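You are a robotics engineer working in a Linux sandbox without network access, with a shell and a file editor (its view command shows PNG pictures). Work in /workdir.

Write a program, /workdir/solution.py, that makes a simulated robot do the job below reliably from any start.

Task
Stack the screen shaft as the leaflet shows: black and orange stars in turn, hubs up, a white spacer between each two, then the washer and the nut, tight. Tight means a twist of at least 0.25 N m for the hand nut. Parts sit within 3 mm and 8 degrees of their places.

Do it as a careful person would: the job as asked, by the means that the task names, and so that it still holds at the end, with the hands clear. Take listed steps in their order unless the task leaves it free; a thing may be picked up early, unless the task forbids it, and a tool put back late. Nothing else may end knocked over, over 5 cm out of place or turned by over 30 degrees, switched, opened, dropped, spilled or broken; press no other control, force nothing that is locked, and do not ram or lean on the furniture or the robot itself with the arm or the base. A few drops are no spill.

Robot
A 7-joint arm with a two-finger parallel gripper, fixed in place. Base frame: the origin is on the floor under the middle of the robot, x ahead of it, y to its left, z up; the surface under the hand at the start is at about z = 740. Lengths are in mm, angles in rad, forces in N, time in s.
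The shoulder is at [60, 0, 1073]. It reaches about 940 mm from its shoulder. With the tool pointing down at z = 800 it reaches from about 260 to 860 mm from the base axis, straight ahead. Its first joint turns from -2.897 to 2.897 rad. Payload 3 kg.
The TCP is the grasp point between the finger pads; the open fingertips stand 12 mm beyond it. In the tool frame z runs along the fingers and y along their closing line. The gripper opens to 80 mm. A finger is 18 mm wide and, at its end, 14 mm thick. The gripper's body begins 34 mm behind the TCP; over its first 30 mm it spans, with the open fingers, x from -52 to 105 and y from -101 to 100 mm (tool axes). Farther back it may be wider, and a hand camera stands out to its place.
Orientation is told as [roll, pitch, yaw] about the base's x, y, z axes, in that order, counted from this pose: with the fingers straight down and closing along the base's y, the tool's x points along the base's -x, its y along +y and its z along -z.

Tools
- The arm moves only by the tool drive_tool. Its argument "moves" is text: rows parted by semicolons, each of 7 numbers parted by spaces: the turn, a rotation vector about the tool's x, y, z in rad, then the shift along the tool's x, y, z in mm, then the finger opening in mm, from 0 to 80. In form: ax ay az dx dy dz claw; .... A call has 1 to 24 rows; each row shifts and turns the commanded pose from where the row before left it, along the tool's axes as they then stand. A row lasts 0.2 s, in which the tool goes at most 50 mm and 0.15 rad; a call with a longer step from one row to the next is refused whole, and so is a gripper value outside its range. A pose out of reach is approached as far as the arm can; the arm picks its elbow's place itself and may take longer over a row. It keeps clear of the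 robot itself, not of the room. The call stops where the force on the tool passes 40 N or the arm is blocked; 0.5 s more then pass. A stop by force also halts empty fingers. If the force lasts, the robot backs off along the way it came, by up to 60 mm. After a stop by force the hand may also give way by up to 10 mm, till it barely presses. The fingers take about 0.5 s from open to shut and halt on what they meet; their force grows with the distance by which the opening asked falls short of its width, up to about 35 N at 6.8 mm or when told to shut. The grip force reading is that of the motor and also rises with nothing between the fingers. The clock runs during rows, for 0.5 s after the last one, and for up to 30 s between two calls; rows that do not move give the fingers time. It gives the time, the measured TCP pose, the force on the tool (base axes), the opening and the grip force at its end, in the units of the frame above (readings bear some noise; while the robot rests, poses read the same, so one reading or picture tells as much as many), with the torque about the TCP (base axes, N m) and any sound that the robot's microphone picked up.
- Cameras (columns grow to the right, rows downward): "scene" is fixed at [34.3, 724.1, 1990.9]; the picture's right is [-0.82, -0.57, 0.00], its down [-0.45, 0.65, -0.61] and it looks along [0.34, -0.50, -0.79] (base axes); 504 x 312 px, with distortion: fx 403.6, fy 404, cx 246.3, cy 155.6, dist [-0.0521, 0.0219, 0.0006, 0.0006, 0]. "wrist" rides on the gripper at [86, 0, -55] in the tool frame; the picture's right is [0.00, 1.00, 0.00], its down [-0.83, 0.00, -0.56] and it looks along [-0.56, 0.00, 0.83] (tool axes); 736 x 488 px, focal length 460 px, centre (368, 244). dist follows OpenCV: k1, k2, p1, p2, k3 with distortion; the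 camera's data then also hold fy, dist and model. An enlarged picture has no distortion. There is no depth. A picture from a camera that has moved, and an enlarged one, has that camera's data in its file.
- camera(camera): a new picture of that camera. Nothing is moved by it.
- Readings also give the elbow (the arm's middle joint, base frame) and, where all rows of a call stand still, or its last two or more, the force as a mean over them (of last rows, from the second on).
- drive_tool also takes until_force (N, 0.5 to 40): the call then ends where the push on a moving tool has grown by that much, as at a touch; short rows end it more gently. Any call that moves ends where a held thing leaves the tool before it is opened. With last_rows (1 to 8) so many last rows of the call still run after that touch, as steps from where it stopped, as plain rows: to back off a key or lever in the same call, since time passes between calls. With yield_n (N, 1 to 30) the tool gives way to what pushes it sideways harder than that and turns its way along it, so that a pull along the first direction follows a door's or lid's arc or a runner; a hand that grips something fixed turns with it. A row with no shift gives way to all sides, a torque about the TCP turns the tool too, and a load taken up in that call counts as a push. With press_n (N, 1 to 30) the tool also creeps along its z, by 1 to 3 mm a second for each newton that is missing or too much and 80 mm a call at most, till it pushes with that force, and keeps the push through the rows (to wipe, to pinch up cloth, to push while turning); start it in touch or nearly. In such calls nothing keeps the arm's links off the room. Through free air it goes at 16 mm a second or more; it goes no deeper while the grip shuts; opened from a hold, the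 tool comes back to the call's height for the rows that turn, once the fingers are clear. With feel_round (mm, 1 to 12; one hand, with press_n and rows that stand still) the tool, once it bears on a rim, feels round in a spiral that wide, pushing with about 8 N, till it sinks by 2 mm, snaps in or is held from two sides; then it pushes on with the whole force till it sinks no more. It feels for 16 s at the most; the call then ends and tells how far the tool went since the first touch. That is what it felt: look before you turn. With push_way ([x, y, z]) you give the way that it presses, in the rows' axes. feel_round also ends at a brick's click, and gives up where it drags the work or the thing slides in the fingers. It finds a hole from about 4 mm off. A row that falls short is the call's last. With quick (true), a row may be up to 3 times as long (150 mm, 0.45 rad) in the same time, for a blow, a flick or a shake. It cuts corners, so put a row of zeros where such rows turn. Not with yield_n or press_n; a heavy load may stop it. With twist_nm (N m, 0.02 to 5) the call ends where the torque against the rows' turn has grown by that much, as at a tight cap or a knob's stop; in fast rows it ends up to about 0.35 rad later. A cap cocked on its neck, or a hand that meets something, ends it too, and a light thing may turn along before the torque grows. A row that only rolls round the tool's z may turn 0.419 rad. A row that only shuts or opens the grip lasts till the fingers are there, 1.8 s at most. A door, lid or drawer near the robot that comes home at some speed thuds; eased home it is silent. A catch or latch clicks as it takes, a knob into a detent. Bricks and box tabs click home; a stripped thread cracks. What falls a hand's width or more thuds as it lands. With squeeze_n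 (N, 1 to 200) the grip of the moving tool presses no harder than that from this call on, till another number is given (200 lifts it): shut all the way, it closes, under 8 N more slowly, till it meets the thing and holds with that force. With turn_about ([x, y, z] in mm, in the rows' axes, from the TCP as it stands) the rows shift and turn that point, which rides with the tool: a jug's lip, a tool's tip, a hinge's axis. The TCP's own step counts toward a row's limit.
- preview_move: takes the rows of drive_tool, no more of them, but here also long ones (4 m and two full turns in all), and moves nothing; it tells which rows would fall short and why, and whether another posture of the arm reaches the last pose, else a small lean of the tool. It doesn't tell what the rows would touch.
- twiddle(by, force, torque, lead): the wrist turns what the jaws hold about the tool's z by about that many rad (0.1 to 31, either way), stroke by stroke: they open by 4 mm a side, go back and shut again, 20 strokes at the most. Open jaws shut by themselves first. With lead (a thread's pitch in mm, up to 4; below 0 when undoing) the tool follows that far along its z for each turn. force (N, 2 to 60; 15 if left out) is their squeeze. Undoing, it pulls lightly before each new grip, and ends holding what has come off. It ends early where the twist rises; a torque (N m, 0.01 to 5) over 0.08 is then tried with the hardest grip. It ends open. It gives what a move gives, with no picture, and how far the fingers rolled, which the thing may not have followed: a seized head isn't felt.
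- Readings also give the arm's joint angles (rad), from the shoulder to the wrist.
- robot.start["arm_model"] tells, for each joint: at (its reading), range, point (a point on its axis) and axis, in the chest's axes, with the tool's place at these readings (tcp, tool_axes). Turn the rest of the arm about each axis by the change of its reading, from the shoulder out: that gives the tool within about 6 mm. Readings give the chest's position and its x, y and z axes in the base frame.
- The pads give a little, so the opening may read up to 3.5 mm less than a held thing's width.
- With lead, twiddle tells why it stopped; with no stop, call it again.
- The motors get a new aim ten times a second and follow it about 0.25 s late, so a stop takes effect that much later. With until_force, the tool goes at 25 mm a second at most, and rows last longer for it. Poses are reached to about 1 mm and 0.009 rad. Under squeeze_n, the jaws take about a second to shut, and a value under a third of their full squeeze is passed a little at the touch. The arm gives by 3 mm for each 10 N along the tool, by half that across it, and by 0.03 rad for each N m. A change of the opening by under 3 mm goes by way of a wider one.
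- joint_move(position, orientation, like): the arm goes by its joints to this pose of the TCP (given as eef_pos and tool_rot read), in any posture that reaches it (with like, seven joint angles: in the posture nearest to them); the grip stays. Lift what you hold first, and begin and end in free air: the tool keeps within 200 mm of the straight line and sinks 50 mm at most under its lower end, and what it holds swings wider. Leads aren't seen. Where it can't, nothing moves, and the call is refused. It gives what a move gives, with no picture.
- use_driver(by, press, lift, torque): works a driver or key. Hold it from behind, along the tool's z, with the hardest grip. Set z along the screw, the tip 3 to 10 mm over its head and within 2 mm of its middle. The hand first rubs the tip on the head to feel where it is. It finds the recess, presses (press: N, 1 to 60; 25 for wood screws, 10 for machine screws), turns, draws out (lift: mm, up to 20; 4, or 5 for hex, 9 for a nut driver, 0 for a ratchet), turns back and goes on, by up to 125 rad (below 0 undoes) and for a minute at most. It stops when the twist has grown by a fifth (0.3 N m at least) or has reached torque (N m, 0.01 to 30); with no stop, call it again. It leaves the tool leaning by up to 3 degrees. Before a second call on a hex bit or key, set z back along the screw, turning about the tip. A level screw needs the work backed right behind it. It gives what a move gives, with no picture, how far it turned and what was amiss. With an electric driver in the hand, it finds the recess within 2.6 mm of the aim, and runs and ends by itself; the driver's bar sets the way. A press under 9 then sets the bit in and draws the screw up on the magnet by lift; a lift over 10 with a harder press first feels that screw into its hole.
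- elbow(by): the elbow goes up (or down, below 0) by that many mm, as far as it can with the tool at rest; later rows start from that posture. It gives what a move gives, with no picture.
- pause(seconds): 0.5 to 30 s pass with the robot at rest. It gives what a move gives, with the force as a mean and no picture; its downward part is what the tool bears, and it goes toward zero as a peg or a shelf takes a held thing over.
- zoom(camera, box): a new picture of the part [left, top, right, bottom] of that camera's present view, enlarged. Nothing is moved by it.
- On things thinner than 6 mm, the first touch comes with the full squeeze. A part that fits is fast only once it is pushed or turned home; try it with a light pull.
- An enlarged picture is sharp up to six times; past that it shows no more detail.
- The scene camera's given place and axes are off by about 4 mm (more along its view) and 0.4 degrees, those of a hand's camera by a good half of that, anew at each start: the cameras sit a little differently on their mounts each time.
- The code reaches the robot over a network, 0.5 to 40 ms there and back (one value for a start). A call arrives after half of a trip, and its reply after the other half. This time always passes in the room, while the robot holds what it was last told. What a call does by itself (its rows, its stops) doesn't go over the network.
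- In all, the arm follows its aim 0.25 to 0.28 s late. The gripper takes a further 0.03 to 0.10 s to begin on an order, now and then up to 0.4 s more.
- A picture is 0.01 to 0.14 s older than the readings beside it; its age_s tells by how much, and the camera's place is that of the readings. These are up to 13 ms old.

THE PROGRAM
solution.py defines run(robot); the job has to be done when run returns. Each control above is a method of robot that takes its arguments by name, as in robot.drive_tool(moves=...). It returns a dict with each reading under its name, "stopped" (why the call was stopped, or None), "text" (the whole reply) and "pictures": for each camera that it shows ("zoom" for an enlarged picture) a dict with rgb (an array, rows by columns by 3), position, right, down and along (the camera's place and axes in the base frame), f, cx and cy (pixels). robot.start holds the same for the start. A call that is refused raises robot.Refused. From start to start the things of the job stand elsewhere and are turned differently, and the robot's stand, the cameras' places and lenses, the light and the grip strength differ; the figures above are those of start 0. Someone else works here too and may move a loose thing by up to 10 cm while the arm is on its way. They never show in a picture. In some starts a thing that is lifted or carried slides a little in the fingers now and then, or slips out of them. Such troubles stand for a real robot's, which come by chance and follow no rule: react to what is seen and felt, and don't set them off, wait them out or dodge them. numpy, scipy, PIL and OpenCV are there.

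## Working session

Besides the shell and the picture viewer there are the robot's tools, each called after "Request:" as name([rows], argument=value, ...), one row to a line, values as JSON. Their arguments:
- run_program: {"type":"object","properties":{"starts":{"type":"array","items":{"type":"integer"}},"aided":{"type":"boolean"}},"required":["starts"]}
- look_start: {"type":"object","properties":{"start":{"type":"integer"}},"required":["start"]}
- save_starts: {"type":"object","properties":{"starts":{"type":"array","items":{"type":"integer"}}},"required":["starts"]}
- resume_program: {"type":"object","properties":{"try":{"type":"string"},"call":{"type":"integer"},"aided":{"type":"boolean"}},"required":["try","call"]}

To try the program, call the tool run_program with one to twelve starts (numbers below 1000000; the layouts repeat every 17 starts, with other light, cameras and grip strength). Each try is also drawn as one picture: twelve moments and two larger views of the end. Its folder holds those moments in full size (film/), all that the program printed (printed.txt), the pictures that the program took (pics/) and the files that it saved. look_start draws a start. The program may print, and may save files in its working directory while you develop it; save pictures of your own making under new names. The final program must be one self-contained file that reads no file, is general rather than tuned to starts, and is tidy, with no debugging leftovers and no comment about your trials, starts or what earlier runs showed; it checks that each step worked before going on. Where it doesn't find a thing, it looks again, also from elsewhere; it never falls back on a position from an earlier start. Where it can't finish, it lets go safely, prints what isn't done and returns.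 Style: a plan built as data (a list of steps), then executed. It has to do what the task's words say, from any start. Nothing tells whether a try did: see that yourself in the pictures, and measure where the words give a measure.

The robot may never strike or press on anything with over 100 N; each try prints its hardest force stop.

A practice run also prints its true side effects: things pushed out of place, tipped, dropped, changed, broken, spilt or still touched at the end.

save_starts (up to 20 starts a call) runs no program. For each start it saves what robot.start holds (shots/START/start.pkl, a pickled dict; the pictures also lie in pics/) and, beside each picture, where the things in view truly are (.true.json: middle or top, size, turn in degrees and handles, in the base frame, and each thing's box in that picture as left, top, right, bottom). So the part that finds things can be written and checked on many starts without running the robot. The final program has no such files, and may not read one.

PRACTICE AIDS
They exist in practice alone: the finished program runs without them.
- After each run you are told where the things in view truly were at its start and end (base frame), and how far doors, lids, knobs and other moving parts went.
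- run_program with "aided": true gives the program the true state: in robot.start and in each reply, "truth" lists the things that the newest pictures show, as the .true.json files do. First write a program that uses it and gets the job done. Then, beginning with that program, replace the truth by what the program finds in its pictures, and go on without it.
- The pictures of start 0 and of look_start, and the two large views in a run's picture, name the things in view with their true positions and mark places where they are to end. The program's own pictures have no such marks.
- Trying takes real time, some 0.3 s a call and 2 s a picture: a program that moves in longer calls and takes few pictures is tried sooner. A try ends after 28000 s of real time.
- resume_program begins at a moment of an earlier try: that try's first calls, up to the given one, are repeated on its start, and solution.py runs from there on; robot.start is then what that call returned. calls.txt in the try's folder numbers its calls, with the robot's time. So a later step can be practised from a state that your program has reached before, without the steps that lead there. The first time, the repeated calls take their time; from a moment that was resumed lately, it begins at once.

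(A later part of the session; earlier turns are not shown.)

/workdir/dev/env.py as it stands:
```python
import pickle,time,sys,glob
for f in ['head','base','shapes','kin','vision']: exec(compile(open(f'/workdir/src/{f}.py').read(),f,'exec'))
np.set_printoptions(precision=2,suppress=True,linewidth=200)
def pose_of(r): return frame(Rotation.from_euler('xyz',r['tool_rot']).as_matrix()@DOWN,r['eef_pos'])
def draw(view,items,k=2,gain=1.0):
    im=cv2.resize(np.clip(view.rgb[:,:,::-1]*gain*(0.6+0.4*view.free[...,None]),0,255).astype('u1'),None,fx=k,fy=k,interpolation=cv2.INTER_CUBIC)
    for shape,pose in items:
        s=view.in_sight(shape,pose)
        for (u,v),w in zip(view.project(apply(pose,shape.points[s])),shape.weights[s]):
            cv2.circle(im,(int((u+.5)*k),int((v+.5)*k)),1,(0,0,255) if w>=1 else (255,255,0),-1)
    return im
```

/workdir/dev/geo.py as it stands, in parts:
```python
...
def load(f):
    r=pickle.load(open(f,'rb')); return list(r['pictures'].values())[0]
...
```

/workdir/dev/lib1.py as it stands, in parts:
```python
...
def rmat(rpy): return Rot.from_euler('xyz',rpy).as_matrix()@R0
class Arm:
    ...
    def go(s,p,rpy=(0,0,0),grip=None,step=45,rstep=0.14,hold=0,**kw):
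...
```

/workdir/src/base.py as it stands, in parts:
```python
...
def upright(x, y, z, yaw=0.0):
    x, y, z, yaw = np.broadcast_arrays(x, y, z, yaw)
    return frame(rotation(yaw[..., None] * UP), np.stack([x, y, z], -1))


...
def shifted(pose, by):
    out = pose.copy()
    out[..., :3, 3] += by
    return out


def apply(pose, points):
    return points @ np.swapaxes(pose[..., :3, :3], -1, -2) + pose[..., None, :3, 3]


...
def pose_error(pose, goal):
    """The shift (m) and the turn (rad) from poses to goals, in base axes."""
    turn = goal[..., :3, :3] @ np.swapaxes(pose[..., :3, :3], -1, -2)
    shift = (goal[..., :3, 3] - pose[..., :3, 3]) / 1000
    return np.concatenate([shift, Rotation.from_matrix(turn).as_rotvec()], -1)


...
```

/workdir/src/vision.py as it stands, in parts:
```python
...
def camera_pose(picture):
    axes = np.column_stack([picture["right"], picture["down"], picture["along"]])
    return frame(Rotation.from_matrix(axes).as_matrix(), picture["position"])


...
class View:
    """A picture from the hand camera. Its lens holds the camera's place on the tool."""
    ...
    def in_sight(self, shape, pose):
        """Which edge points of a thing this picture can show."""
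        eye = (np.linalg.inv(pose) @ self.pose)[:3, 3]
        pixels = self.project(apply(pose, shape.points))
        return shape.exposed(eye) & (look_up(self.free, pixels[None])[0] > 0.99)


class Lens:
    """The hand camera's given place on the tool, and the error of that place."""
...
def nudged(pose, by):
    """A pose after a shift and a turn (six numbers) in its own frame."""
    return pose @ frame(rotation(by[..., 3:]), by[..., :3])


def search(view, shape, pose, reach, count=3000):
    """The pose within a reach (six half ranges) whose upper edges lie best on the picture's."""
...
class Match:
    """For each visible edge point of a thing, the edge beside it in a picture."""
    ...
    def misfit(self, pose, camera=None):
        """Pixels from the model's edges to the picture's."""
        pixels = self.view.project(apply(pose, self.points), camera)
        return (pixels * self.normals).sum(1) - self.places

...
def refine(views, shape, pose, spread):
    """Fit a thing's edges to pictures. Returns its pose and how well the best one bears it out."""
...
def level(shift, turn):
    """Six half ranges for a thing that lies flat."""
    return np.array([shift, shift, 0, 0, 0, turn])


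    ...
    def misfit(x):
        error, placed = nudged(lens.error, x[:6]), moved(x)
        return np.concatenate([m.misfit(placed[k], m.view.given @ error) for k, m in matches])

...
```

```bash
cd /workdir; cat dev/lib1.py > solution.py; cat >> solution.py <<'E'
def run(robot):
    a=Arm(robot); a.rep=lambda t:None
    log=[]
    def snap():
        r=robot.camera(camera='wrist'); log.append(dict(pic=r['pictures']['wrist'],last={k:v for k,v in a.last.items() if k!='truth'}))
    def rest():
        a.last=robot.pause(seconds=1.5)
    for az in (-0.62,0,0.62):
        a.go([60+415*np.cos(az),415*np.sin(az),1270],(0,0.2,az),hold=2); rest(); snap()
    S=np.array([590,50,900.])
    for yaw,lean in ((0,0.55),(1.57,0.0),(3.14,0.0),(1.57,0.55),(0,-0.1),(-1.57,0.1)):
        R=rmat((0,lean,yaw)); c=S-R@np.array([-0.5623,0,0.8269])*260; p=c-R@np.array([86,0,-55.])
        a.go(p,(0,lean,yaw),hold=2)
        if lean==0.55:
            snap(); a.last=robot.pause(seconds=0.5); snap()
        rest(); snap()
    pickle.dump(dict(start=robot.start,log=log),open('survey.pkl','wb'))
E
```

```text
(no output)
```

Request:
run_program(starts=[5], aided=true)

```text
start 5: the program ran to its end; ended at 47 s after 33 calls; force stops 0; side effects: none; picture: runs/008_start5/film.png
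truly, at the start (base frame, mm): screen star middle [448.0, 202.0, 752.0], turned -100.0 degrees; star spacer middle [705.0, 21.0, 748.0], turned -63.0 degrees; screen star middle [444.0, -135.0, 752.0], turned -54.0 degrees; star spacer middle [614.0, -161.0, 748.0], turned -111.0 degrees; screen star middle [502.0, -333.0, 752.0], turned -121.0 degrees; star spacer middle [709.0, -242.0, 748.0], turned -47.0 degrees; screen star middle [535.0, 416.0, 752.0], turned -106.0 degrees; star spacer middle [807.0, -213.0, 748.0], turned -76.0 degrees; screen star middle [712.0, 295.0, 752.0], turned 79.0 degrees; end washer middle [680.0, 92.0, 745.0], turned -90.0 degrees; hand nut middle [746.0, 448.0, 750.0], turned -104.0 degrees
truly, at the end (base frame, mm): screen star middle [448.0, 202.0, 752.0], turned -100.0 degrees; star spacer middle [705.0, 21.0, 748.0], turned -63.0 degrees; screen star middle [444.0, -135.0, 752.0], turned -54.0 degrees; star spacer middle [614.0, -161.0, 748.0], turned -111.0 degrees; screen star middle [502.0, -333.0, 752.0], turned -121.0 degrees; star spacer middle [709.0, -242.0, 748.0], turned -47.0 degrees; screen star middle [535.0, 416.0, 752.0], turned -106.0 degrees; star spacer middle [807.0, -213.0, 748.0], turned -76.0 degrees; screen star middle [712.0, 295.0, 752.0], turned 79.0 degrees; end washer middle [680.0, 92.0, 745.0], turned -90.0 degrees; hand nut middle [746.0, 448.0, 750.0], turned -104.0 degrees; leaflet middle [919.0, 50.0, 873.0], turned -90.0 degrees
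```

```bash
cd /workdir; cat > dev/t1.py <<'E'
exec(open('/workdir/dev/env.py').read())
d=pickle.load(open(glob.glob('runs/008*/survey.pkl')[0],'rb'))
np.set_printoptions(precision=3)
prev=None
for l in d['log']:
    C=camera_pose(l['pic']); M=np.linalg.inv(pose_of(l['last']))@C
    g=cv2.cvtColor(l['pic']['rgb'],cv2.COLOR_RGB2GRAY)[:350].astype('f4')
    s=''
    if prev is not None and np.linalg.norm(prev[0][:3,3]-C[:3,3])<5:
        s='shift px %s pose d %s'%(np.array(cv2.phaseCorrelate(prev[1],g)[0]),pose_error(prev[0],C)*1000)
    print(l['last']['time'],l['last']['eef_pos'],l['last']['tool_rot'],M[:3,3],Rotation.from_matrix(M[:3,:3]).as_euler('xyz',degrees=True),s); prev=C,g
E
python3 dev/t1.py
```

```text
4.6 [395.2, -240.5, 1267.0] [0.0, 0.199, -0.619] [ 85.277   0.242 -54.926] [-34.09    0.001  90.081] 
8.9 [472.4, -0.7, 1266.5] [0.0, 0.201, 0.004] [ 85.176   0.09  -54.9  ] [-34.054   0.039  90.043] 
13.1 [395.5, 240.8, 1268.6] [-0.002, 0.197, 0.618] [ 85.52   -0.414 -55.025] [-34.09    0.08   89.929] 
15.7 [620.6, 53.1, 1069.6] [-0.004, 0.548, -0.004] [ 85.655   0.202 -54.918] [-34.069   0.075  89.946] 
16.8 [620.6, 53.0, 1069.6] [-0.004, 0.548, -0.004] [ 85.655   0.102 -54.918] [-34.092   0.066  89.928] shift px [ 0.189 -0.272] pose d [ 0.    -0.2    0.     0.043 -0.399  0.353]
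18.9 [620.6, 53.0, 1069.6] [-0.004, 0.548, -0.004] [ 85.655   0.202 -54.918] [-34.092   0.067  89.924] shift px [-0.04  -0.007] pose d [ 0.     0.1    0.     0.048 -0.     0.05 ]
24.4 [590.0, -12.7, 1060.3] [-0.001, 0.007, 1.573] [ 85.487  -0.167 -54.903] [-34.291   0.138  89.986] 
29.8 [649.6, 50.2, 1061.0] [0.0, 0.003, 3.14] [ 85.666   0.164 -55.043] [-34.294  -0.089  89.992] 
33.2 [589.4, 81.6, 1067.1] [-0.004, 0.553, 1.572] [ 85.639  -0.466 -54.782] [-34.232   0.15   89.922] 
34.3 [589.5, 81.6, 1067.1] [-0.004, 0.553, 1.572] [ 85.725  -0.466 -54.73 ] [-34.244   0.149  89.895] shift px [-0.035 -0.078] pose d [ 0.1   -0.1    0.     0.204  0.241  0.404]
36.4 [589.5, 81.6, 1067.1] [-0.004, 0.553, 1.572] [ 85.725  -0.466 -54.73 ] [-34.25    0.147  89.897] shift px [ 0.053 -0.009] pose d [ 0.    0.    0.    0.1  -0.05  0.  ]
41.9 [513.4, 49.6, 1054.1] [-0.003, -0.096, 0.003] [ 85.149  -0.394 -54.713] [-34.099   0.019  89.961] 
47.3 [588.7, 94.6, 1065.8] [-0.002, 0.098, -1.569] [ 85.372   0.133 -54.81 ] [-34.151  -0.122  89.963] 
```

```bash
cd /workdir; cat > dev/t_cal.py <<'E'
exec(open('/workdir/dev/env.py').read())
def kind_of(t):
    n=t['name']
    if 'screen star' in n: return BLACK if t['size'][0]<128 else ORANGE
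    return {'star spacer':SPACER,'end washer':WASHER,'hand nut':NUT}.get(n)
d=pickle.load(open('runs/008_start5/survey.pkl','rb')); st=d['start']
lens=Lens(pose_of(st),st['pictures']['wrist'])
logs=[l for i,l in enumerate(d['log']) if i not in (3,4,8,9)]
views=[View(l['pic'],lens,80) for l in logs]
things=[(STAND,upright(590,50,740))]+[(kind_of(t).shape,upright(*t['centre'][:2],740,np.radians(t['yaw']))) for t in st['truth'] if kind_of(t)]
shapes,poses0=zip(*things)
ms0=[]
for i,v in enumerate(views):
    for k,(sh,p) in enumerate(things):
        if v.in_sight(sh,p)[sh.weights>=1].mean()<0.4: continue
        q=search(v,sh,p,level(8,0.02),600); q,sup=refine([v],sh,q,level(3,0.02))
        if sup>0.5: ms0.append((i,k,Match(v,sh,q,2.5)))
print(len(ms0))
for name,sv,ext in (('rigid',(0,)*6,0),('rigid+f',(0,)*6,1),('loose',(.6,.6,.6,.002,.002,.002),0),('loose+f',(.6,.6,.6,.002,.002,.002),1),('rot',(0,0,0,.002,.002,.002),0),('trans',(.6,.6,.6,0,0,0),0)):
    nv=len(views); spread=np.concatenate([(3,3,3,.006,.006,.006,3,0.01*ext,0.02*ext)]+[(3,3,.1)]*len(things)+[sv]*nv)
    X=np.zeros(len(spread)); ms=ms0
    def unpack(x):
        P=[shifted(p@upright(a,b,0,c),x[6]*UP) for p,(a,b,c) in zip(poses0,x[9:9+3*len(things)].reshape(-1,3))]
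        C=[nudged(v.given@nudged(np.eye(4),x[:6]),e) for v,e in zip(views,x[9+3*len(things):].reshape(-1,6))]
        return P,C
    def mis(x):
        P,C=unpack(x); out=[]
        for i,k,m in ms:
            L=apply(np.linalg.inv(C[i])@P[k],m.points); n=L[:,:2]/L[:,2:]
            px=m.view.centre+m.view.f*(1+x[7])*n*(1+x[8]*(n*n).sum(1,keepdims=True))
            out.append((px*m.normals).sum(1)-m.places)
        return np.concatenate(out)
    w=np.concatenate([m.weights*(m.rank>=1) for _,_,m in ms])
    free=np.flatnonzero(spread)
    for tol in (3,1,.5,.5):
        r=mis(X); J=np.array([(mis(X+0.01*spread*(np.arange(len(X))==j))-r)/0.01 for j in free])
        W=J*w/(1+(r/tol)**2)
        X[free]-=spread[free]*np.linalg.solve(W@J.T+np.eye(len(free)),W@r+X[free]/spread[free])
    r=mis(X); P,C=unpack(X)
    print(name,'mad %.3f'%np.median(abs(r[w>.5])),'lens',X[:3],np.degrees(X[3:6]),'z',X[6].round(2),'f,k',X[7:9]*100,'stand',P[0][:2,3],'mean part err',X[9:9+3*len(things)].reshape(-1,3)[1:,:2].std(0))
    if name=='loose':
        for e,l,v in zip(X[9+3*len(things):].reshape(-1,6),logs,views): print('   ',e[:3],np.degrees(e[3:]))
        for k in range(len(things)):
            rr=np.concatenate([m.misfit(P[k],C[i])[(m.weights>.5)&(m.rank>=1)] for i,kk,m in ms if kk==k]); print(k,shapes[k].height,'%.2f %.2f'%(np.median(rr),np.median(abs(rr))),end=' | ')
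        print()
E
python3 dev/t_cal.py
```

```text
65
rigid mad 0.362 lens [-0.1  -3.11 -1.29] [ 0.23 -0.02  0.03] z 0.63 f,k [0. 0.] stand [589.36  49.77] mean part err [0.68 0.83]
rigid+f mad 0.358 lens [-0.07 -3.14 -0.35] [ 0.22 -0.03  0.03] z 0.66 f,k [-0.18 -0.07] stand [589.35  49.76] mean part err [0.63 0.82]
loose mad 0.322 lens [-0.13 -2.71  1.09] [ 0.3  -0.02  0.  ] z -0.28 f,k [0. 0.] stand [589.98  49.68] mean part err [1.25 0.86]
    [ 0.67 -0.53  1.02] [-0.11  0.14 -0.04]
    [-0.09  0.21  0.6 ] [-0.07  0.   -0.01]
    [-0.31  0.1   0.01] [-0.04 -0.1   0.02]
    [-0.44 -0.16 -0.02] [-0.15  0.01  0.  ]
    [ 0.25  0.11 -0.1 ] [ 0.09 -0.11 -0.05]
    [ 0.02 -0.01 -0.29] [ 0.22 -0.    0.02]
    [ 0.08 -0.29 -0.01] [-0.01 -0.09  0.  ]
    [ 0.17  0.2  -0.61] [ 0.03 -0.01 -0.02]
    [-0.35  0.25 -0.56] [0.06 0.15 0.07]
0 243.5 0.28 0.72 | 1 24 0.25 0.36 | 2 16 -0.09 0.18 | 3 24 0.26 0.31 | 4 16 -0.13 0.20 | 5 24 0.21 0.31 | 6 16 -0.06 0.16 | 7 24 0.31 0.35 | 8 16 0.02 0.16 | 9 24 0.21 0.29 | 10 10 -0.08 0.20 | 11 20 -0.01 0.30 | 
loose+f mad 0.321 lens [-0.22 -2.9  -2.19] [ 0.27 -0.01 -0.01] z -0.42 f,k [0.69 0.42] stand [590.25  49.73] mean part err [1.56 0.91]
rot mad 0.331 lens [-0.1  -2.67  0.07] [ 0.28 -0.03  0.01] z 0.15 f,k [0. 0.] stand [590.04  49.62] mean part err [0.85 0.64]
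trans mad 0.328 lens [-0.08 -2.49 -0.15] [ 0.31 -0.01  0.  ] z 1.02 f,k [0. 0.] stand [589.31  49.76] mean part err [1.4  1.17]
```

```bash
cd /workdir; ls; ls src dev runs; wc -l src/*
```

```text
dev
pics
runs
shots
solution.py
src
start0
dev:
black.png
env.py
geo.py
geo2.py
lib0.py
lib1.py
m_scene0.png
m_scene1.png
m_wrist0.png
m_wrist1.png
mont.py
orange.png
ov.py
starfit.py
t1.py
t_cal.py
t_survey.py
v1.png
v2.png

runs:
002_start1
003_start0
004_start0
005_start0
006_start0
007_start0
007_start1
007_start2
007_start3
007_start4
007_start5
007_start6
007_start7
007_start8
008_start5

src:
base.py
head.py
kin.py
shapes.py
vision.py
   63 src/base.py
    9 src/head.py
   82 src/kin.py
  103 src/shapes.py
  328 src/vision.py
  585 total
```

```bash
cd /workdir; cat src/head.py src/base.py src/shapes.py src/kin.py
```

```text
from dataclasses import dataclass
from functools import cached_property

import cv2
import numpy as np
from scipy.spatial.transform import Rotation

WORKSPACE = (200.0, 1100.0, -800.0, 800.0)  # where parts are looked for: x from, to, y from, to
SURE = 0.55                                 # the share of a part's edges that has to be seen
# ---------------------------------------------------------------- poses

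DOWN = np.diag([-1.0, 1.0, -1.0])  # the tool's axes at roll = pitch = yaw = 0
UP = np.array([0.0, 0.0, 1.0])


def unit(v):
    return v / np.linalg.norm(v, axis=-1, keepdims=True)


def wrap(angle, period=2 * np.pi):
    return (angle + period / 2) % period - period / 2


def rotation(vector):
    return Rotation.from_rotvec(vector).as_matrix()


def frame(turn, place):
    """4 x 4 poses from rotations and places."""
    turn, place = np.asarray(turn, float), np.asarray(place, float)
    out = np.zeros(np.broadcast_shapes(turn.shape[:-2], place.shape[:-1]) + (4, 4))
    out[..., :3, :3], out[..., :3, 3], out[..., 3, 3] = turn, place, 1
    return out


def upright(x, y, z, yaw=0.0):
    x, y, z, yaw = np.broadcast_arrays(x, y, z, yaw)
    return frame(rotation(yaw[..., None] * UP), np.stack([x, y, z], -1))


def tool_pose(place, yaw=0.0, lean=0.0):
    """The tool pointing down, leaning about its closing line (above 0: camera side up)."""
    angles = np.stack(np.broadcast_arrays(lean, yaw), -1)
    return frame(Rotation.from_euler("yz", angles).as_matrix() @ DOWN, place)


def shifted(pose, by):
    out = pose.copy()
    out[..., :3, 3] += by
    return out


def apply(pose, points):
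    return points @ np.swapaxes(pose[..., :3, :3], -1, -2) + pose[..., None, :3, 3]


def yaw_of(pose):
    """The heading of a pose's y axis, counted from the base's y."""
    return np.arctan2(-pose[..., 0, 1], pose[..., 1, 1])


def pose_error(pose, goal):
    """The shift (m) and the turn (rad) from poses to goals, in base axes."""
    turn = goal[..., :3, :3] @ np.swapaxes(pose[..., :3, :3], -1, -2)
    shift = (goal[..., :3, 3] - pose[..., :3, 3]) / 1000
    return np.concatenate([shift, Rotation.from_matrix(turn).as_rotvec()], -1)


def between(a, b, share):
    """The pose that share of the way from a to b."""
    error = pose_error(a, b) * share
    return frame(rotation(error[..., 3:]) @ a[..., :3, :3], a[..., :3, 3] + 1000 * error[..., :3])
# ---------------------------------------------------------------- the things

def polar(radius, angle):
    return np.stack([radius * np.cos(angle), radius * np.sin(angle)], -1)


def circle(diameter, count=48):
    return polar(diameter / 2, np.arange(count) * 2 * np.pi / count)


def rectangle(depth, width):
    return np.array([(1, 1), (-1, 1), (-1, -1), (1, -1)]) * (depth / 2, width / 2)


def star_outline(phase):
    """Eight bent arms; the phase (degrees) sets them against the square hole."""
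    radius, angle = np.array([(30.8, -13.6), (44.3, -0.2), (55.9, 12.1), (65.1, 25.8), (65.6, 27.3),
                              (64.8, 28.9), (62.9, 29.5), (61.5, 28.9), (50.4, 18.7), (39.4, 13.8),
                              (30.9, 14.7), (30.9, 23.0)]).T
    return np.vstack([polar(radius, np.radians(angle + phase + 45 * k)) for k in range(8)])


def nut_outline():
    angle = np.arange(72) * np.pi / 36
    return polar(20.7 + 2.1 * np.cos(6 * angle), angle)


class Shape:
    """Upright prisms (outline, bottom, top), a hole through them, and points on their edges."""

    CELL = 0.5

    def __init__(self, prisms, hole=None, gap=2.5):
        self.height = max(top for _, _, top in prisms)
        self.radius = max(np.linalg.norm(outline, axis=1).max() for outline, _, _ in prisms)
        rims = [(outline, top, 1.0) for outline, _, top in prisms] + [(prisms[0][0], 0, 0.3)]
        if hole is not None:
            rims += [(hole, self.height, 1.5), (hole, 0, 0.3)]
        edges = [self._along(outline, z, gap) for outline, z, _ in rims]
        self.points, self.tangents = np.concatenate(edges, 1)
        self.weights = np.concatenate([np.full(e.shape[1], r[2]) for e, r in zip(edges, rims)])
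        self.middle = int(self.radius / self.CELL) + 4
        self.relief = np.zeros((2 * self.middle + 1,) * 2, np.float32)
        for outline, _, top in prisms + ([] if hole is None else [(hole, 0, 0)]):
            corners = np.round((outline / self.CELL + self.middle) * 16).astype(np.int32)
            cv2.fillPoly(self.relief, [corners], float(top), shift=4)
        self.relief = cv2.erode(self.relief, np.ones((3, 3)))

    @staticmethod
    def _along(outline, z, gap):
        steps = np.roll(outline, -1, 0) - outline
        lengths = np.linalg.norm(steps, axis=1)
        ends = np.cumsum(lengths)
        count = max(24, int(ends[-1] / gap) // 4 * 4)
        at = (np.arange(count) + 0.5) * ends[-1] / count
        k = np.searchsorted(ends, at)
        tangents = unit(steps[k])
        points = outline[k] + tangents * (at - ends[k] + lengths[k])[:, None]
        return np.stack([np.c_[points, np.full(count, z)], np.c_[tangents, np.zeros(count)]])

    def exposed(self, eye):
        """Which edge points the thing itself does not hide from an eye (in its own frame)."""
        rays = eye - self.points
        rays /= np.abs(rays[:, 2:])
        rise = np.arange(1.0, self.height + 1, 1.5)
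        path = self.points[:, None] + rays[:, None] * rise[:, None]
        cells = np.clip(np.round(path[..., :2] / self.CELL + self.middle), 0, 2 * self.middle)
        cells = cells.astype(int)
        inside = (path[..., 2] > 0) & (path[..., 2] < self.relief[cells[..., 1], cells[..., 0]])
        return ~inside.any(1)


@dataclass(frozen=True)
class Kind:
    """A sort of part, as it lies on the table."""
    name: str
    shape: Shape
    colour: str       # its class in a picture
    face: tuple       # height, inner and outer radius of a ring that shows this colour
    period: float     # the turn after which it looks the same
    width: float      # between the pads
    shoulder: float   # the fingertips have to stay above this height


def star(name, phase):
    shape = Shape([(star_outline(phase), 0, 12), (circle(45), 12, 24)], rectangle(23.2, 23.2))
    return Kind(name + " star", shape, name, (16, 19, 28), np.pi / 2, 45, 12)


BLACK, ORANGE = star("black", 0.0), star("orange", -22.5)
SPACER = Kind("spacer", Shape([(circle(44), 0, 16)], rectangle(23.2, 23.2), 2), "white",
              (16, 15, 20), np.pi / 2, 44, 0)
WASHER = Kind("washer", Shape([(circle(50), 0, 10)], circle(13.2), 2), "grey",
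              (10, 9, 22), 0.0, 50, 0)
NUT = Kind("nut", Shape([(nut_outline(), 0, 20)], circle(13.2), 1.5), "blue",
           (20, 9, 17), np.pi / 3, 40, 0)
KINDS = (BLACK, ORANGE, SPACER, WASHER, NUT)

COLLAR, SQUARE_TOP, STUD_TOP = 34.0, 217.0, 243.5  # heights on the shaft, over the table
STAND = Shape([(rectangle(99, 149), 0, 8), (circle(56), 8, COLLAR),
               (rectangle(22, 22), COLLAR, SQUARE_TOP - 3.5), (circle(10), SQUARE_TOP, STUD_TOP)])
LEAFLET_WIDTH, LEAFLET_DEPTH = 418.0, 198.0
LEAFLET_FOOT, LEAFLET_TOP = np.array([0.0, 8.0]), np.array([148.0, 267.0])  # (behind, above)
# ---------------------------------------------------------------- the arm's shape

def row_of_balls(a, b, radius, gap=22.0):
    """Balls (x, y, z, r) that cover a rounded rod from a to b."""
    a, b = np.array(a, float), np.array(b, float)
    count = int(np.linalg.norm(b - a) / gap) + 2
    return np.c_[np.linspace(a, b, count), np.full(count, radius)]


def hand_balls():
    """The gripper's body and the hand camera, in the tool frame."""
    rods = [((x, -86, z), (x, 86, z), 19) for x in (-14, 14) for z in (-51, -78, -105)]
    rods += [((-36, -30, -52), (-36, 30, -52), 18), ((30, 0, -85), (90, 0, -75), 14),
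             ((92, -6, -64), (92, 6, -64), 28), ((0, 0, -115), (0, 0, -150), 50),
             ((-50, 0, -118), (-62, 0, -118), 24)]
    return np.vstack([row_of_balls(*rod) for rod in rods])


class Chain:
    """Kinematics of the arm for many postures at once, and balls that cover its links."""

    def __init__(self, start):
        model = start["arm_model"]
        chest, axes = np.array(start["chest position"]), np.array(start["chest axes"]).T
        self.at = np.array(model["at"])
        self.low, self.high = np.array(model["range"]).T
        self.points = np.array(model["point"]) @ axes.T + chest
        self.axes = unit(np.array(model["axis"]) @ axes.T)
        self.tool = frame(axes @ np.array(model["tool_axes"]).T, axes @ model["tcp"] + chest)
        self.shoulder = self.points[1]
        self.balls = self._cover_links()

    def _cover_links(self):
        elbow, wrist, head = self.points[3], self.points[5], self.points[6]
        bend, fore, side, down = self.axes[3:]
        hand = hand_balls()
        hand[:, :3] = apply(self.tool, hand[:, :3])
        rods = {
            2: [(self.shoulder, elbow, 75)],
            3: [(elbow - 60 * bend, elbow + 60 * bend, 66), (elbow, wrist - 290 * fore, 66)],
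            4: [(wrist - 290 * fore, wrist - 200 * fore, 60), (wrist - 200 * fore, wrist, 52),
                (wrist - 200 * fore + 25 * side, wrist + 78 * side, 52),
                (wrist, wrist + 78 * side, 54)],
            5: [(wrist, head - 107 * down, 54), (head - 145 * down, head - 60 * down, 49)],
        }
        balls = {k: np.vstack([row_of_balls(*rod, gap=30) for rod in v]) for k, v in rods.items()}
        balls[6] = hand
        return balls

    def links(self, q):
        """How each link has moved from the model's posture: postures x 7 x 4 x 4."""
        out = np.zeros((len(q), 7, 4, 4))
        moved = np.eye(4)
        for j in range(7):
            turn = rotation(np.outer(q[:, j] - self.at[j], self.axes[j]))
            moved = out[:, j] = moved @ frame(turn, self.points[j] - turn @ self.points[j])
        return out

    def follow(self, q, goal, steps=4):
        """Joints that reach the goal poses with the least motion, and whether they do."""
        for _ in range(steps):
            links = self.links(q)
            tool = links[:, 6] @ self.tool
            axes = np.einsum("njab,jb->nja", links[..., :3, :3], self.axes)
            points = np.einsum("njab,jb->nja", links[..., :3, :3], self.points) + links[..., :3, 3]
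            jac = np.concatenate([np.cross(axes, tool[:, None, :3, 3] - points) / 1000, axes], 2)
            normal = np.einsum("nja,njb->nab", jac, jac) + 2e-5 * np.eye(6)
            step = (jac @ np.linalg.solve(normal, pose_error(tool, goal)[..., None]))[..., 0]
            step /= np.maximum(1, np.abs(step).max(1, keepdims=True) / 0.35)
            q = q + step
        error = pose_error(self.links(q)[:, 6] @ self.tool, goal)
        return q, (np.abs(error[:, :3]).max(1) < 0.001) & (np.abs(error[:, 3:]).max(1) < 0.01)

    def slack(self, q):
        """The distance of each posture from the nearest joint stop."""
        return np.minimum(q - self.low, self.high - q).min(1)

    def cover(self, q):
        """Centres (postures x balls x 3) and radii of the balls."""
        links = self.links(q)
        centres = [apply(links[:, k], b[:, :3]) for k, b in self.balls.items()]
        return np.concatenate(centres, 1), np.concatenate([b[:, 3] for b in self.balls.values()])
```

```bash
cd /workdir; cat src/vision.py
```

```text
# ---------------------------------------------------------------- seeing

TINTS = {"table": (0.0, 0.0), "grey": (0.2, 0.16), "orange": (0.7, -0.3), "blue": (-0.1, 0.45)}


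def camera_pose(picture):
    axes = np.column_stack([picture["right"], picture["down"], picture["along"]])
    return frame(Rotation.from_matrix(axes).as_matrix(), picture["position"])


def look_up(image, pixels):
    """Values of an image at (rows x columns x 2) pixel positions; zero outside it."""
    return cv2.remap(image, pixels.astype(np.float32), None, cv2.INTER_LINEAR)


class View:
    """A picture from the hand camera. Its lens holds the camera's place on the tool."""

    def __init__(self, picture, lens, opening):
        self.given, self.lens = camera_pose(picture), lens
        self.f, self.centre = picture["f"], np.array([picture["cx"], picture["cy"]]) - 0.5
        self.rgb = picture["rgb"].astype(np.float32)
        self.free = self._beside_fingers(opening)
        self.contrasts = {}

    @property
    def pose(self):
        return self.given @ self.lens.error

    @property
    def tool(self):
        return self.given @ np.linalg.inv(self.lens.mount)

    def project(self, points, pose=None):
        local = apply(np.linalg.inv(self.pose if pose is None else pose), points)
        return self.centre + self.f * local[..., :2] / np.maximum(local[..., 2:], 1.0)

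    def scale(self, point):
        """Pixels per mm at a point."""
        return self.f / max(20.0, (point - self.pose[:3, 3]) @ self.pose[:3, 2])

    def _beside_fingers(self, opening):
        free = np.zeros(self.rgb.shape[:2], np.float32)
        free[3:-3, 3:-3] = 1
        for side in (-1, 1):
            for sections in (((13, 11, 16), (-12, 12, 18)), ((-8, 12, 18), (-34, 13, 32))):
                corners = [(x, side * (opening / 2 + y), z) for z, half, thick in sections
                           for x in (-half, half) for y in (-1.5, thick)]
                pixels = self.project(np.array(corners), self.lens.mount @ self.lens.error)
                cv2.fillConvexPoly(free, cv2.convexHull(pixels.astype(np.int32)), 0.0)
        return free

    @cached_property
    def colours(self):
        """A mask for each colour class. Tint and brightness are taken against the table's."""
        log = np.log(cv2.GaussianBlur(self.rgb, (0, 0), 0.7) + 5)
        tint, light = log[..., ::2] - log[..., 1:2], log.mean(2)
        green = (tint.max(2) < -0.05) & (tint.sum(2) < -0.2) & (self.free > 0)
        if green.sum() < 500:
            green = self.free > 0
        tint -= np.median(tint[green], 0)
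        light -= np.percentile(light[green], 60)
        nearest = np.argmin([np.linalg.norm(tint - t, axis=2) for t in TINTS.values()], 0)
        masks = {name: nearest == k for k, name in enumerate(TINTS)}
        masks["white"] = masks["grey"] & (light > 0.2)
        masks["black"] = masks["grey"] & (light < 0.05)
        return {name: mask * self.free for name, mask in masks.items()}

    def ground_grid(self, z, area, cell):
        """The points of a level plane over an area (x0, x1, y0, y1), and their pixels."""
        x, y = np.meshgrid(np.arange(*area[:2], cell), np.arange(*area[2:], cell))
        points = np.stack([x, y, np.full_like(x, z)], -1)
        return points, self.project(points)

    def contrast(self, blur):
        """The tensor (xx, xy, yy) of relative colour change, at a blur in pixels."""
        blur = 2 ** (round(2 * np.log2(max(blur, 0.7))) / 2)
        if blur not in self.contrasts:
            log = np.log(cv2.GaussianBlur(self.rgb, (0, 0), blur) + 10)
            dy, dx = (2.5 * blur * d for d in np.gradient(log, axis=(0, 1)))
            tensor = np.stack([(dx * dx).sum(2), (dx * dy).sum(2), (dy * dy).sum(2)], -1)
            self.contrasts[blur] = (tensor * self.free[..., None]).astype(np.float32)
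        return self.contrasts[blur]

    def outline(self, shape, pose, chosen):
        """Pixels and picture normals of chosen edge points, for one pose or many."""
        points, tangents = shape.points[chosen], shape.tangents[chosen]
        pixels = self.project(apply(pose, points))
        along = self.project(apply(pose, points + 0.2 * tangents)) - pixels
        along /= np.linalg.norm(along, axis=-1, keepdims=True) + 1e-9
        return pixels, along[..., ::-1] * (1, -1)

    def in_sight(self, shape, pose):
        """Which edge points of a thing this picture can show."""
        eye = (np.linalg.inv(pose) @ self.pose)[:3, 3]
        pixels = self.project(apply(pose, shape.points))
        return shape.exposed(eye) & (look_up(self.free, pixels[None])[0] > 0.99)


class Lens:
    """The hand camera's given place on the tool, and the error of that place."""

    def __init__(self, tool, picture):
        self.mount = np.linalg.inv(tool) @ camera_pose(picture)
        self.error = np.eye(4)


def nudged(pose, by):
    """A pose after a shift and a turn (six numbers) in its own frame."""
    return pose @ frame(rotation(by[..., 3:]), by[..., :3])


def search(view, shape, pose, reach, count=3000):
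    """The pose within a reach (six half ranges) whose upper edges lie best on the picture's."""
    random = np.random.default_rng(0)
    upper = np.flatnonzero(shape.weights >= 1)
    upper = upper[::1 + len(upper) // 200]
    scale = view.scale(pose[:3, 3])
    best = np.zeros((1, 6))
    for share, blur, keep in ((1.0, 1.4, 12), (0.2, 0.9, 6), (0.07, 0.5, 1)):
        tries = best[np.arange(count) % len(best)]
        tries[len(best):] += share * reach * random.uniform(-1, 1, (count - len(best), 6))
        pixels, normals = view.outline(shape, nudged(pose, tries), upper)
        xx, xy, yy = np.moveaxis(look_up(view.contrast(blur * scale), pixels), -1, 0)
        nx, ny = np.moveaxis(normals, -1, 0)
        across = np.maximum(0, nx * nx * xx + 2 * nx * ny * xy + ny * ny * yy)
        strength = np.sqrt(np.maximum(0, 3 * across - 2 * (xx + yy)))
        score = strength / (strength + 0.3) @ shape.weights[upper]
        best = tries[np.argsort(-score)[:keep]]
        count = max(600, count // 3)
    return nudged(pose, best[0])


class Match:
    """For each visible edge point of a thing, the edge beside it in a picture."""

    def __init__(self, view, shape, pose, reach):
        self.view = view
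        seen = view.in_sight(shape, pose)
        self.share = seen[shape.weights >= 1].mean()
        self.points, self.rank = shape.points[seen], shape.weights[seen]
        self.normals, self.places, self.weights = np.zeros((0, 2)), np.zeros(0), np.zeros(0)
        if seen.any():
            self._find_edges(*view.outline(shape, pose, seen), reach)

    def _find_edges(self, pixels, normals, reach):
        offsets = np.arange(-reach - 1.5, reach + 1.6, 0.5)
        lines = pixels[:, None] + offsets[:, None] * normals[:, None]
        sideways = normals[:, None, ::-1] * (1, -1)
        profile = sum(look_up(self.view.rgb, lines + k * sideways) for k in (-1, 0, 1)) / 3
        change = np.linalg.norm(profile[:, 4:] - profile[:, :-4], axis=2)
        relative = change / (np.linalg.norm(profile[:, 4:] + profile[:, :-4], axis=2) / 2 + 15)
        left, mid, right = change[:, :-2], change[:, 1:-1], change[:, 2:]
        offsets, relative = offsets[3:-3], relative[:, 1:-1]
        merit = ((mid >= left) & (mid > right)) * relative * np.exp(-(offsets / reach) ** 2)
        k = np.arange(len(pixels)), merit.argmax(1)
        between_samples = 0.25 * (right - left)[k] / np.maximum((2 * mid - left - right)[k], 1e-6)
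        strength = relative[k] * (merit[k] > 0)
        self.normals = normals
        self.places = (pixels * normals).sum(1) + offsets[k[1]] + np.clip(between_samples, -1, 1)
        self.weights = strength ** 2 / (strength ** 2 + 0.08 ** 2)

    def misfit(self, pose, camera=None):
        """Pixels from the model's edges to the picture's."""
        pixels = self.view.project(apply(pose, self.points), camera)
        return (pixels * self.normals).sum(1) - self.places

    def support(self, pose):
        """The share of the visible upper edges that the picture bears out."""
        upper = self.rank >= 1
        close = np.abs(self.misfit(pose)) < 0.9 + 0.2 * self.view.scale(pose[:3, 3])
        return float((self.weights * close)[upper].mean()) if upper.sum() > 12 else 0.0


def least_misfit(misfit, weights, spread, tolerance):
    """Robust least squares about zero, with a prior spread for each unknown (0: fixed)."""
    free = np.flatnonzero(spread)
    x = np.zeros(len(spread))
    now = misfit(x)
    steps = 0.01 * np.diag(spread)[free]
    slopes = np.array([(misfit(step) - now) / 0.01 for step in steps])
    for _ in range(4):
        left = now + x[free] @ slopes
        trust = slopes * weights / (1 + (left / tolerance) ** 2)
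        x[free] = -np.linalg.solve(trust @ slopes.T + np.eye(len(free)), trust @ now)
    return x * spread


def refine(views, shape, pose, spread):
    """Fit a thing's edges to pictures. Returns its pose and how well the best one bears it out."""
    for mm, tolerance in ((1.5, 1.5), (1.0, 1.0), (0.5, 0.6), (0.5, 0.6)):
        matches = [Match(v, shape, pose, max(2.0, mm * v.scale(pose[:3, 3]))) for v in views]
        weights = np.concatenate([m.weights * m.rank for m in matches])
        if weights.sum() < 5:
            return pose, 0.0
        pose = nudged(pose, least_misfit(
            lambda x: np.concatenate([m.misfit(nudged(pose, x)) for m in matches]),
            weights, spread, tolerance))
    return pose, max(m.support(pose) * min(1.0, m.share / 0.35) for m in matches)


def level(shift, turn):
    """Six half ranges for a thing that lies flat."""
    return np.array([shift, shift, 0, 0, 0, turn])


def fit_lying(view, kind, pose, shift=10.0):
    """The pose of a part that lies flat near a pose, at any turn, and its support."""
    pose = search(view, kind.shape, pose, level(shift, kind.period / 2))
    turns = (0, np.pi / 4) if kind.shoulder else (0,)  # a star's arms leave the hole's turn open
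    spread = level(3, 0.1 if kind.period else 0)
    fits = [refine([view], kind.shape, pose @ upright(0, 0, 0, t), spread) for t in turns]
    return max(fits, key=lambda fit: fit[1])


def ring_share(mask, known, inner, outer, cell):
    """For each cell, the share of a ring round it that a mask covers, of what is known."""
    span = np.arange(-int(outer / cell), int(outer / cell) + 1) * cell
    radius = np.hypot(*np.meshgrid(span, span))
    ring = ((radius >= inner) & (radius <= outer)).astype(np.float32)
    covered, seen = (cv2.filter2D(m, -1, ring / ring.sum()) for m in (mask, known))
    return covered / np.maximum(seen, 0.75)


def peaks(score, points, least, apart):
    """The points of a score's highest peaks, no two of them close together."""
    score, found = score.copy(), []
    while score.max() > least and len(found) < 8:
        found.append(points[np.unravel_index(score.argmax(), score.shape)])
        score[np.linalg.norm(points - found[-1], axis=-1) < apart] = 0
    return found


def find_parts(view, kind, table, area=WORKSPACE, cell=2.0):
    """Poses and supports of the parts of a kind that a picture shows on the table."""
    height, inner, outer = kind.face
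    points, pixels = view.ground_grid(table + height, area, cell)
    own, green, known = (look_up(m, pixels) for m in
                         (view.colours[kind.colour], view.colours["table"], view.free))
    rim = kind.shape.radius
    score = ring_share(own, known, inner, outer, cell)
    score *= 1 - ring_share(own, known, rim + 5, rim + 14, cell)
    score *= ring_share(green, known, rim + 2, rim + 20, cell) > 0.3
    fits = [fit_lying(view, kind, upright(x, y, table)) for x, y, _ in peaks(score, points, 0.45, rim)]
    return [(pose, support) for pose, support in fits
            if support > SURE and shows_face(view, kind, pose) > 0.6]


def shows_face(view, kind, pose):
    """How much of a part's top has its colour, and of a star's arms as well."""
    ring = np.c_[circle(36), np.full(48, kind.shape.height)]
    pixels = view.project(apply(pose, ring))[None]
    return look_up(view.colours[kind.colour], pixels).sum() / max(look_up(view.free, pixels).sum(), 12)


def find_stand(views, table, cell=3.0):
    """The pose of the shaft's stand, from its blue plate; None if no picture shows it."""
    fits = []
    for view in views:
        points, pixels = view.ground_grid(table + 8, WORKSPACE, cell)
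        blue, known = look_up(view.colours["blue"], pixels), look_up(view.free, pixels)
        score = ring_share(blue, known, 34, 50, cell) * (1 - ring_share(blue, known, 95, 115, cell))
        for x, y, _ in peaks(score, points, 0.45, 120):
            middle = points[(blue > 0.5) & (np.hypot(points[..., 0] - x, points[..., 1] - y) < 110)]
            pose = upright(*(middle.min(0) + middle.max(0))[:2] / 2, table)
            pose = search(view, STAND, pose, level(14, np.pi / 2), 8000)
            fits.append(refine([view], STAND, pose, level(3, 0.05)))
    pose, support = max(fits, key=lambda fit: fit[1], default=(None, 0))
    return refine(views, STAND, pose, level(3, 0.05))[0] if support > 0.4 else None


def find_leaflet(views, table):
    """The pose of the middle of the leaflet's foot, x pointing behind it; None if not seen."""
    def sheet(across, up):
        behind, above = (LEAFLET_FOOT + np.outer(up, unit(LEAFLET_TOP - LEAFLET_FOOT))).T
        return np.c_[behind, across, above]

    def border(inset):
        foot, side = np.linspace(-195, 195, 21), np.linspace(15, 150, 8)
        return np.vstack([sheet(foot, np.full(21, inset))] + [
            sheet(np.full(8, s * (LEAFLET_WIDTH / 2 - inset)), side) for s in (-1, 1)])

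    def score(poses, inset):
        total = 0
        for view in views:
            paper = view.colours["white"] - view.colours["table"]
            inner, outer = (look_up(paper, view.project(apply(poses, border(d)))) for d in (inset, -inset))
            total = total + (inner - outer).mean(1)
        return total

    centres = []
    for view in views:
        points, pixels = view.ground_grid(table + 60, (300, 1400, -900, 900), 8.0)
        white = cv2.blur(look_up(view.colours["white"], pixels), (15, 15))
        centres += peaks(white, points, 0.6, 150)
    if not centres:
        return None
    random = np.random.default_rng(0)
    best = np.array([(x, y, np.arctan2(y, x) / 2) for x, y, _ in centres])
    for reach, inset in (((150, 200, 0.8), 30), ((40, 60, 0.15), 14), ((12, 20, 0.05), 6), ((4, 6, 0.02), 3)):
        tries = best[np.arange(6000) % len(best)] + random.uniform(-1, 1, (6000, 3)) * reach
        scores = score(upright(tries[:, 0], tries[:, 1], table, tries[:, 2]), inset)
        best = tries[np.argsort(-scores)[:15]]
    x, y, yaw = best.mean(0)
    return upright(x, y, table, yaw) if scores.max() > 0.9 else None


def calibrate(lens, views, things):
    """Fit the camera's error, the table's height and the things (shape, pose) to all pictures."""
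    spread = np.concatenate([(3, 3, 3, 0.006, 0.006, 0.006, 3)] + [(3, 3, 0.1)] * len(things))
    shapes, poses = zip(*things)

    def moved(x):
        return [shifted(pose @ upright(dx, dy, 0, turn), x[6] * UP)
                for pose, (dx, dy, turn) in zip(poses, x[7:].reshape(-1, 3))]

    def misfit(x):
        error, placed = nudged(lens.error, x[:6]), moved(x)
        return np.concatenate([m.misfit(placed[k], m.view.given @ error) for k, m in matches])

    for mm, tolerance in ((4.0, 2.5), (2.5, 1.5), (1.2, 0.8), (0.5, 0.5), (0.5, 0.5)):
        matches = [(k, Match(view, shapes[k], pose, max(2.0, mm * view.scale(pose[:3, 3]))))
                   for k, pose in enumerate(poses) for view in views]
        matches = [(k, m) for k, m in matches if m.share > 0.3 and (mm > 2 or m.support(poses[k]) > 0.4)]
        weights = np.concatenate([m.weights * (m.rank >= 1) for _, m in matches])
        x = least_misfit(misfit, weights, spread, tolerance)
        lens.error, poses = nudged(lens.error, x[:6]), moved(x)
    return poses
```

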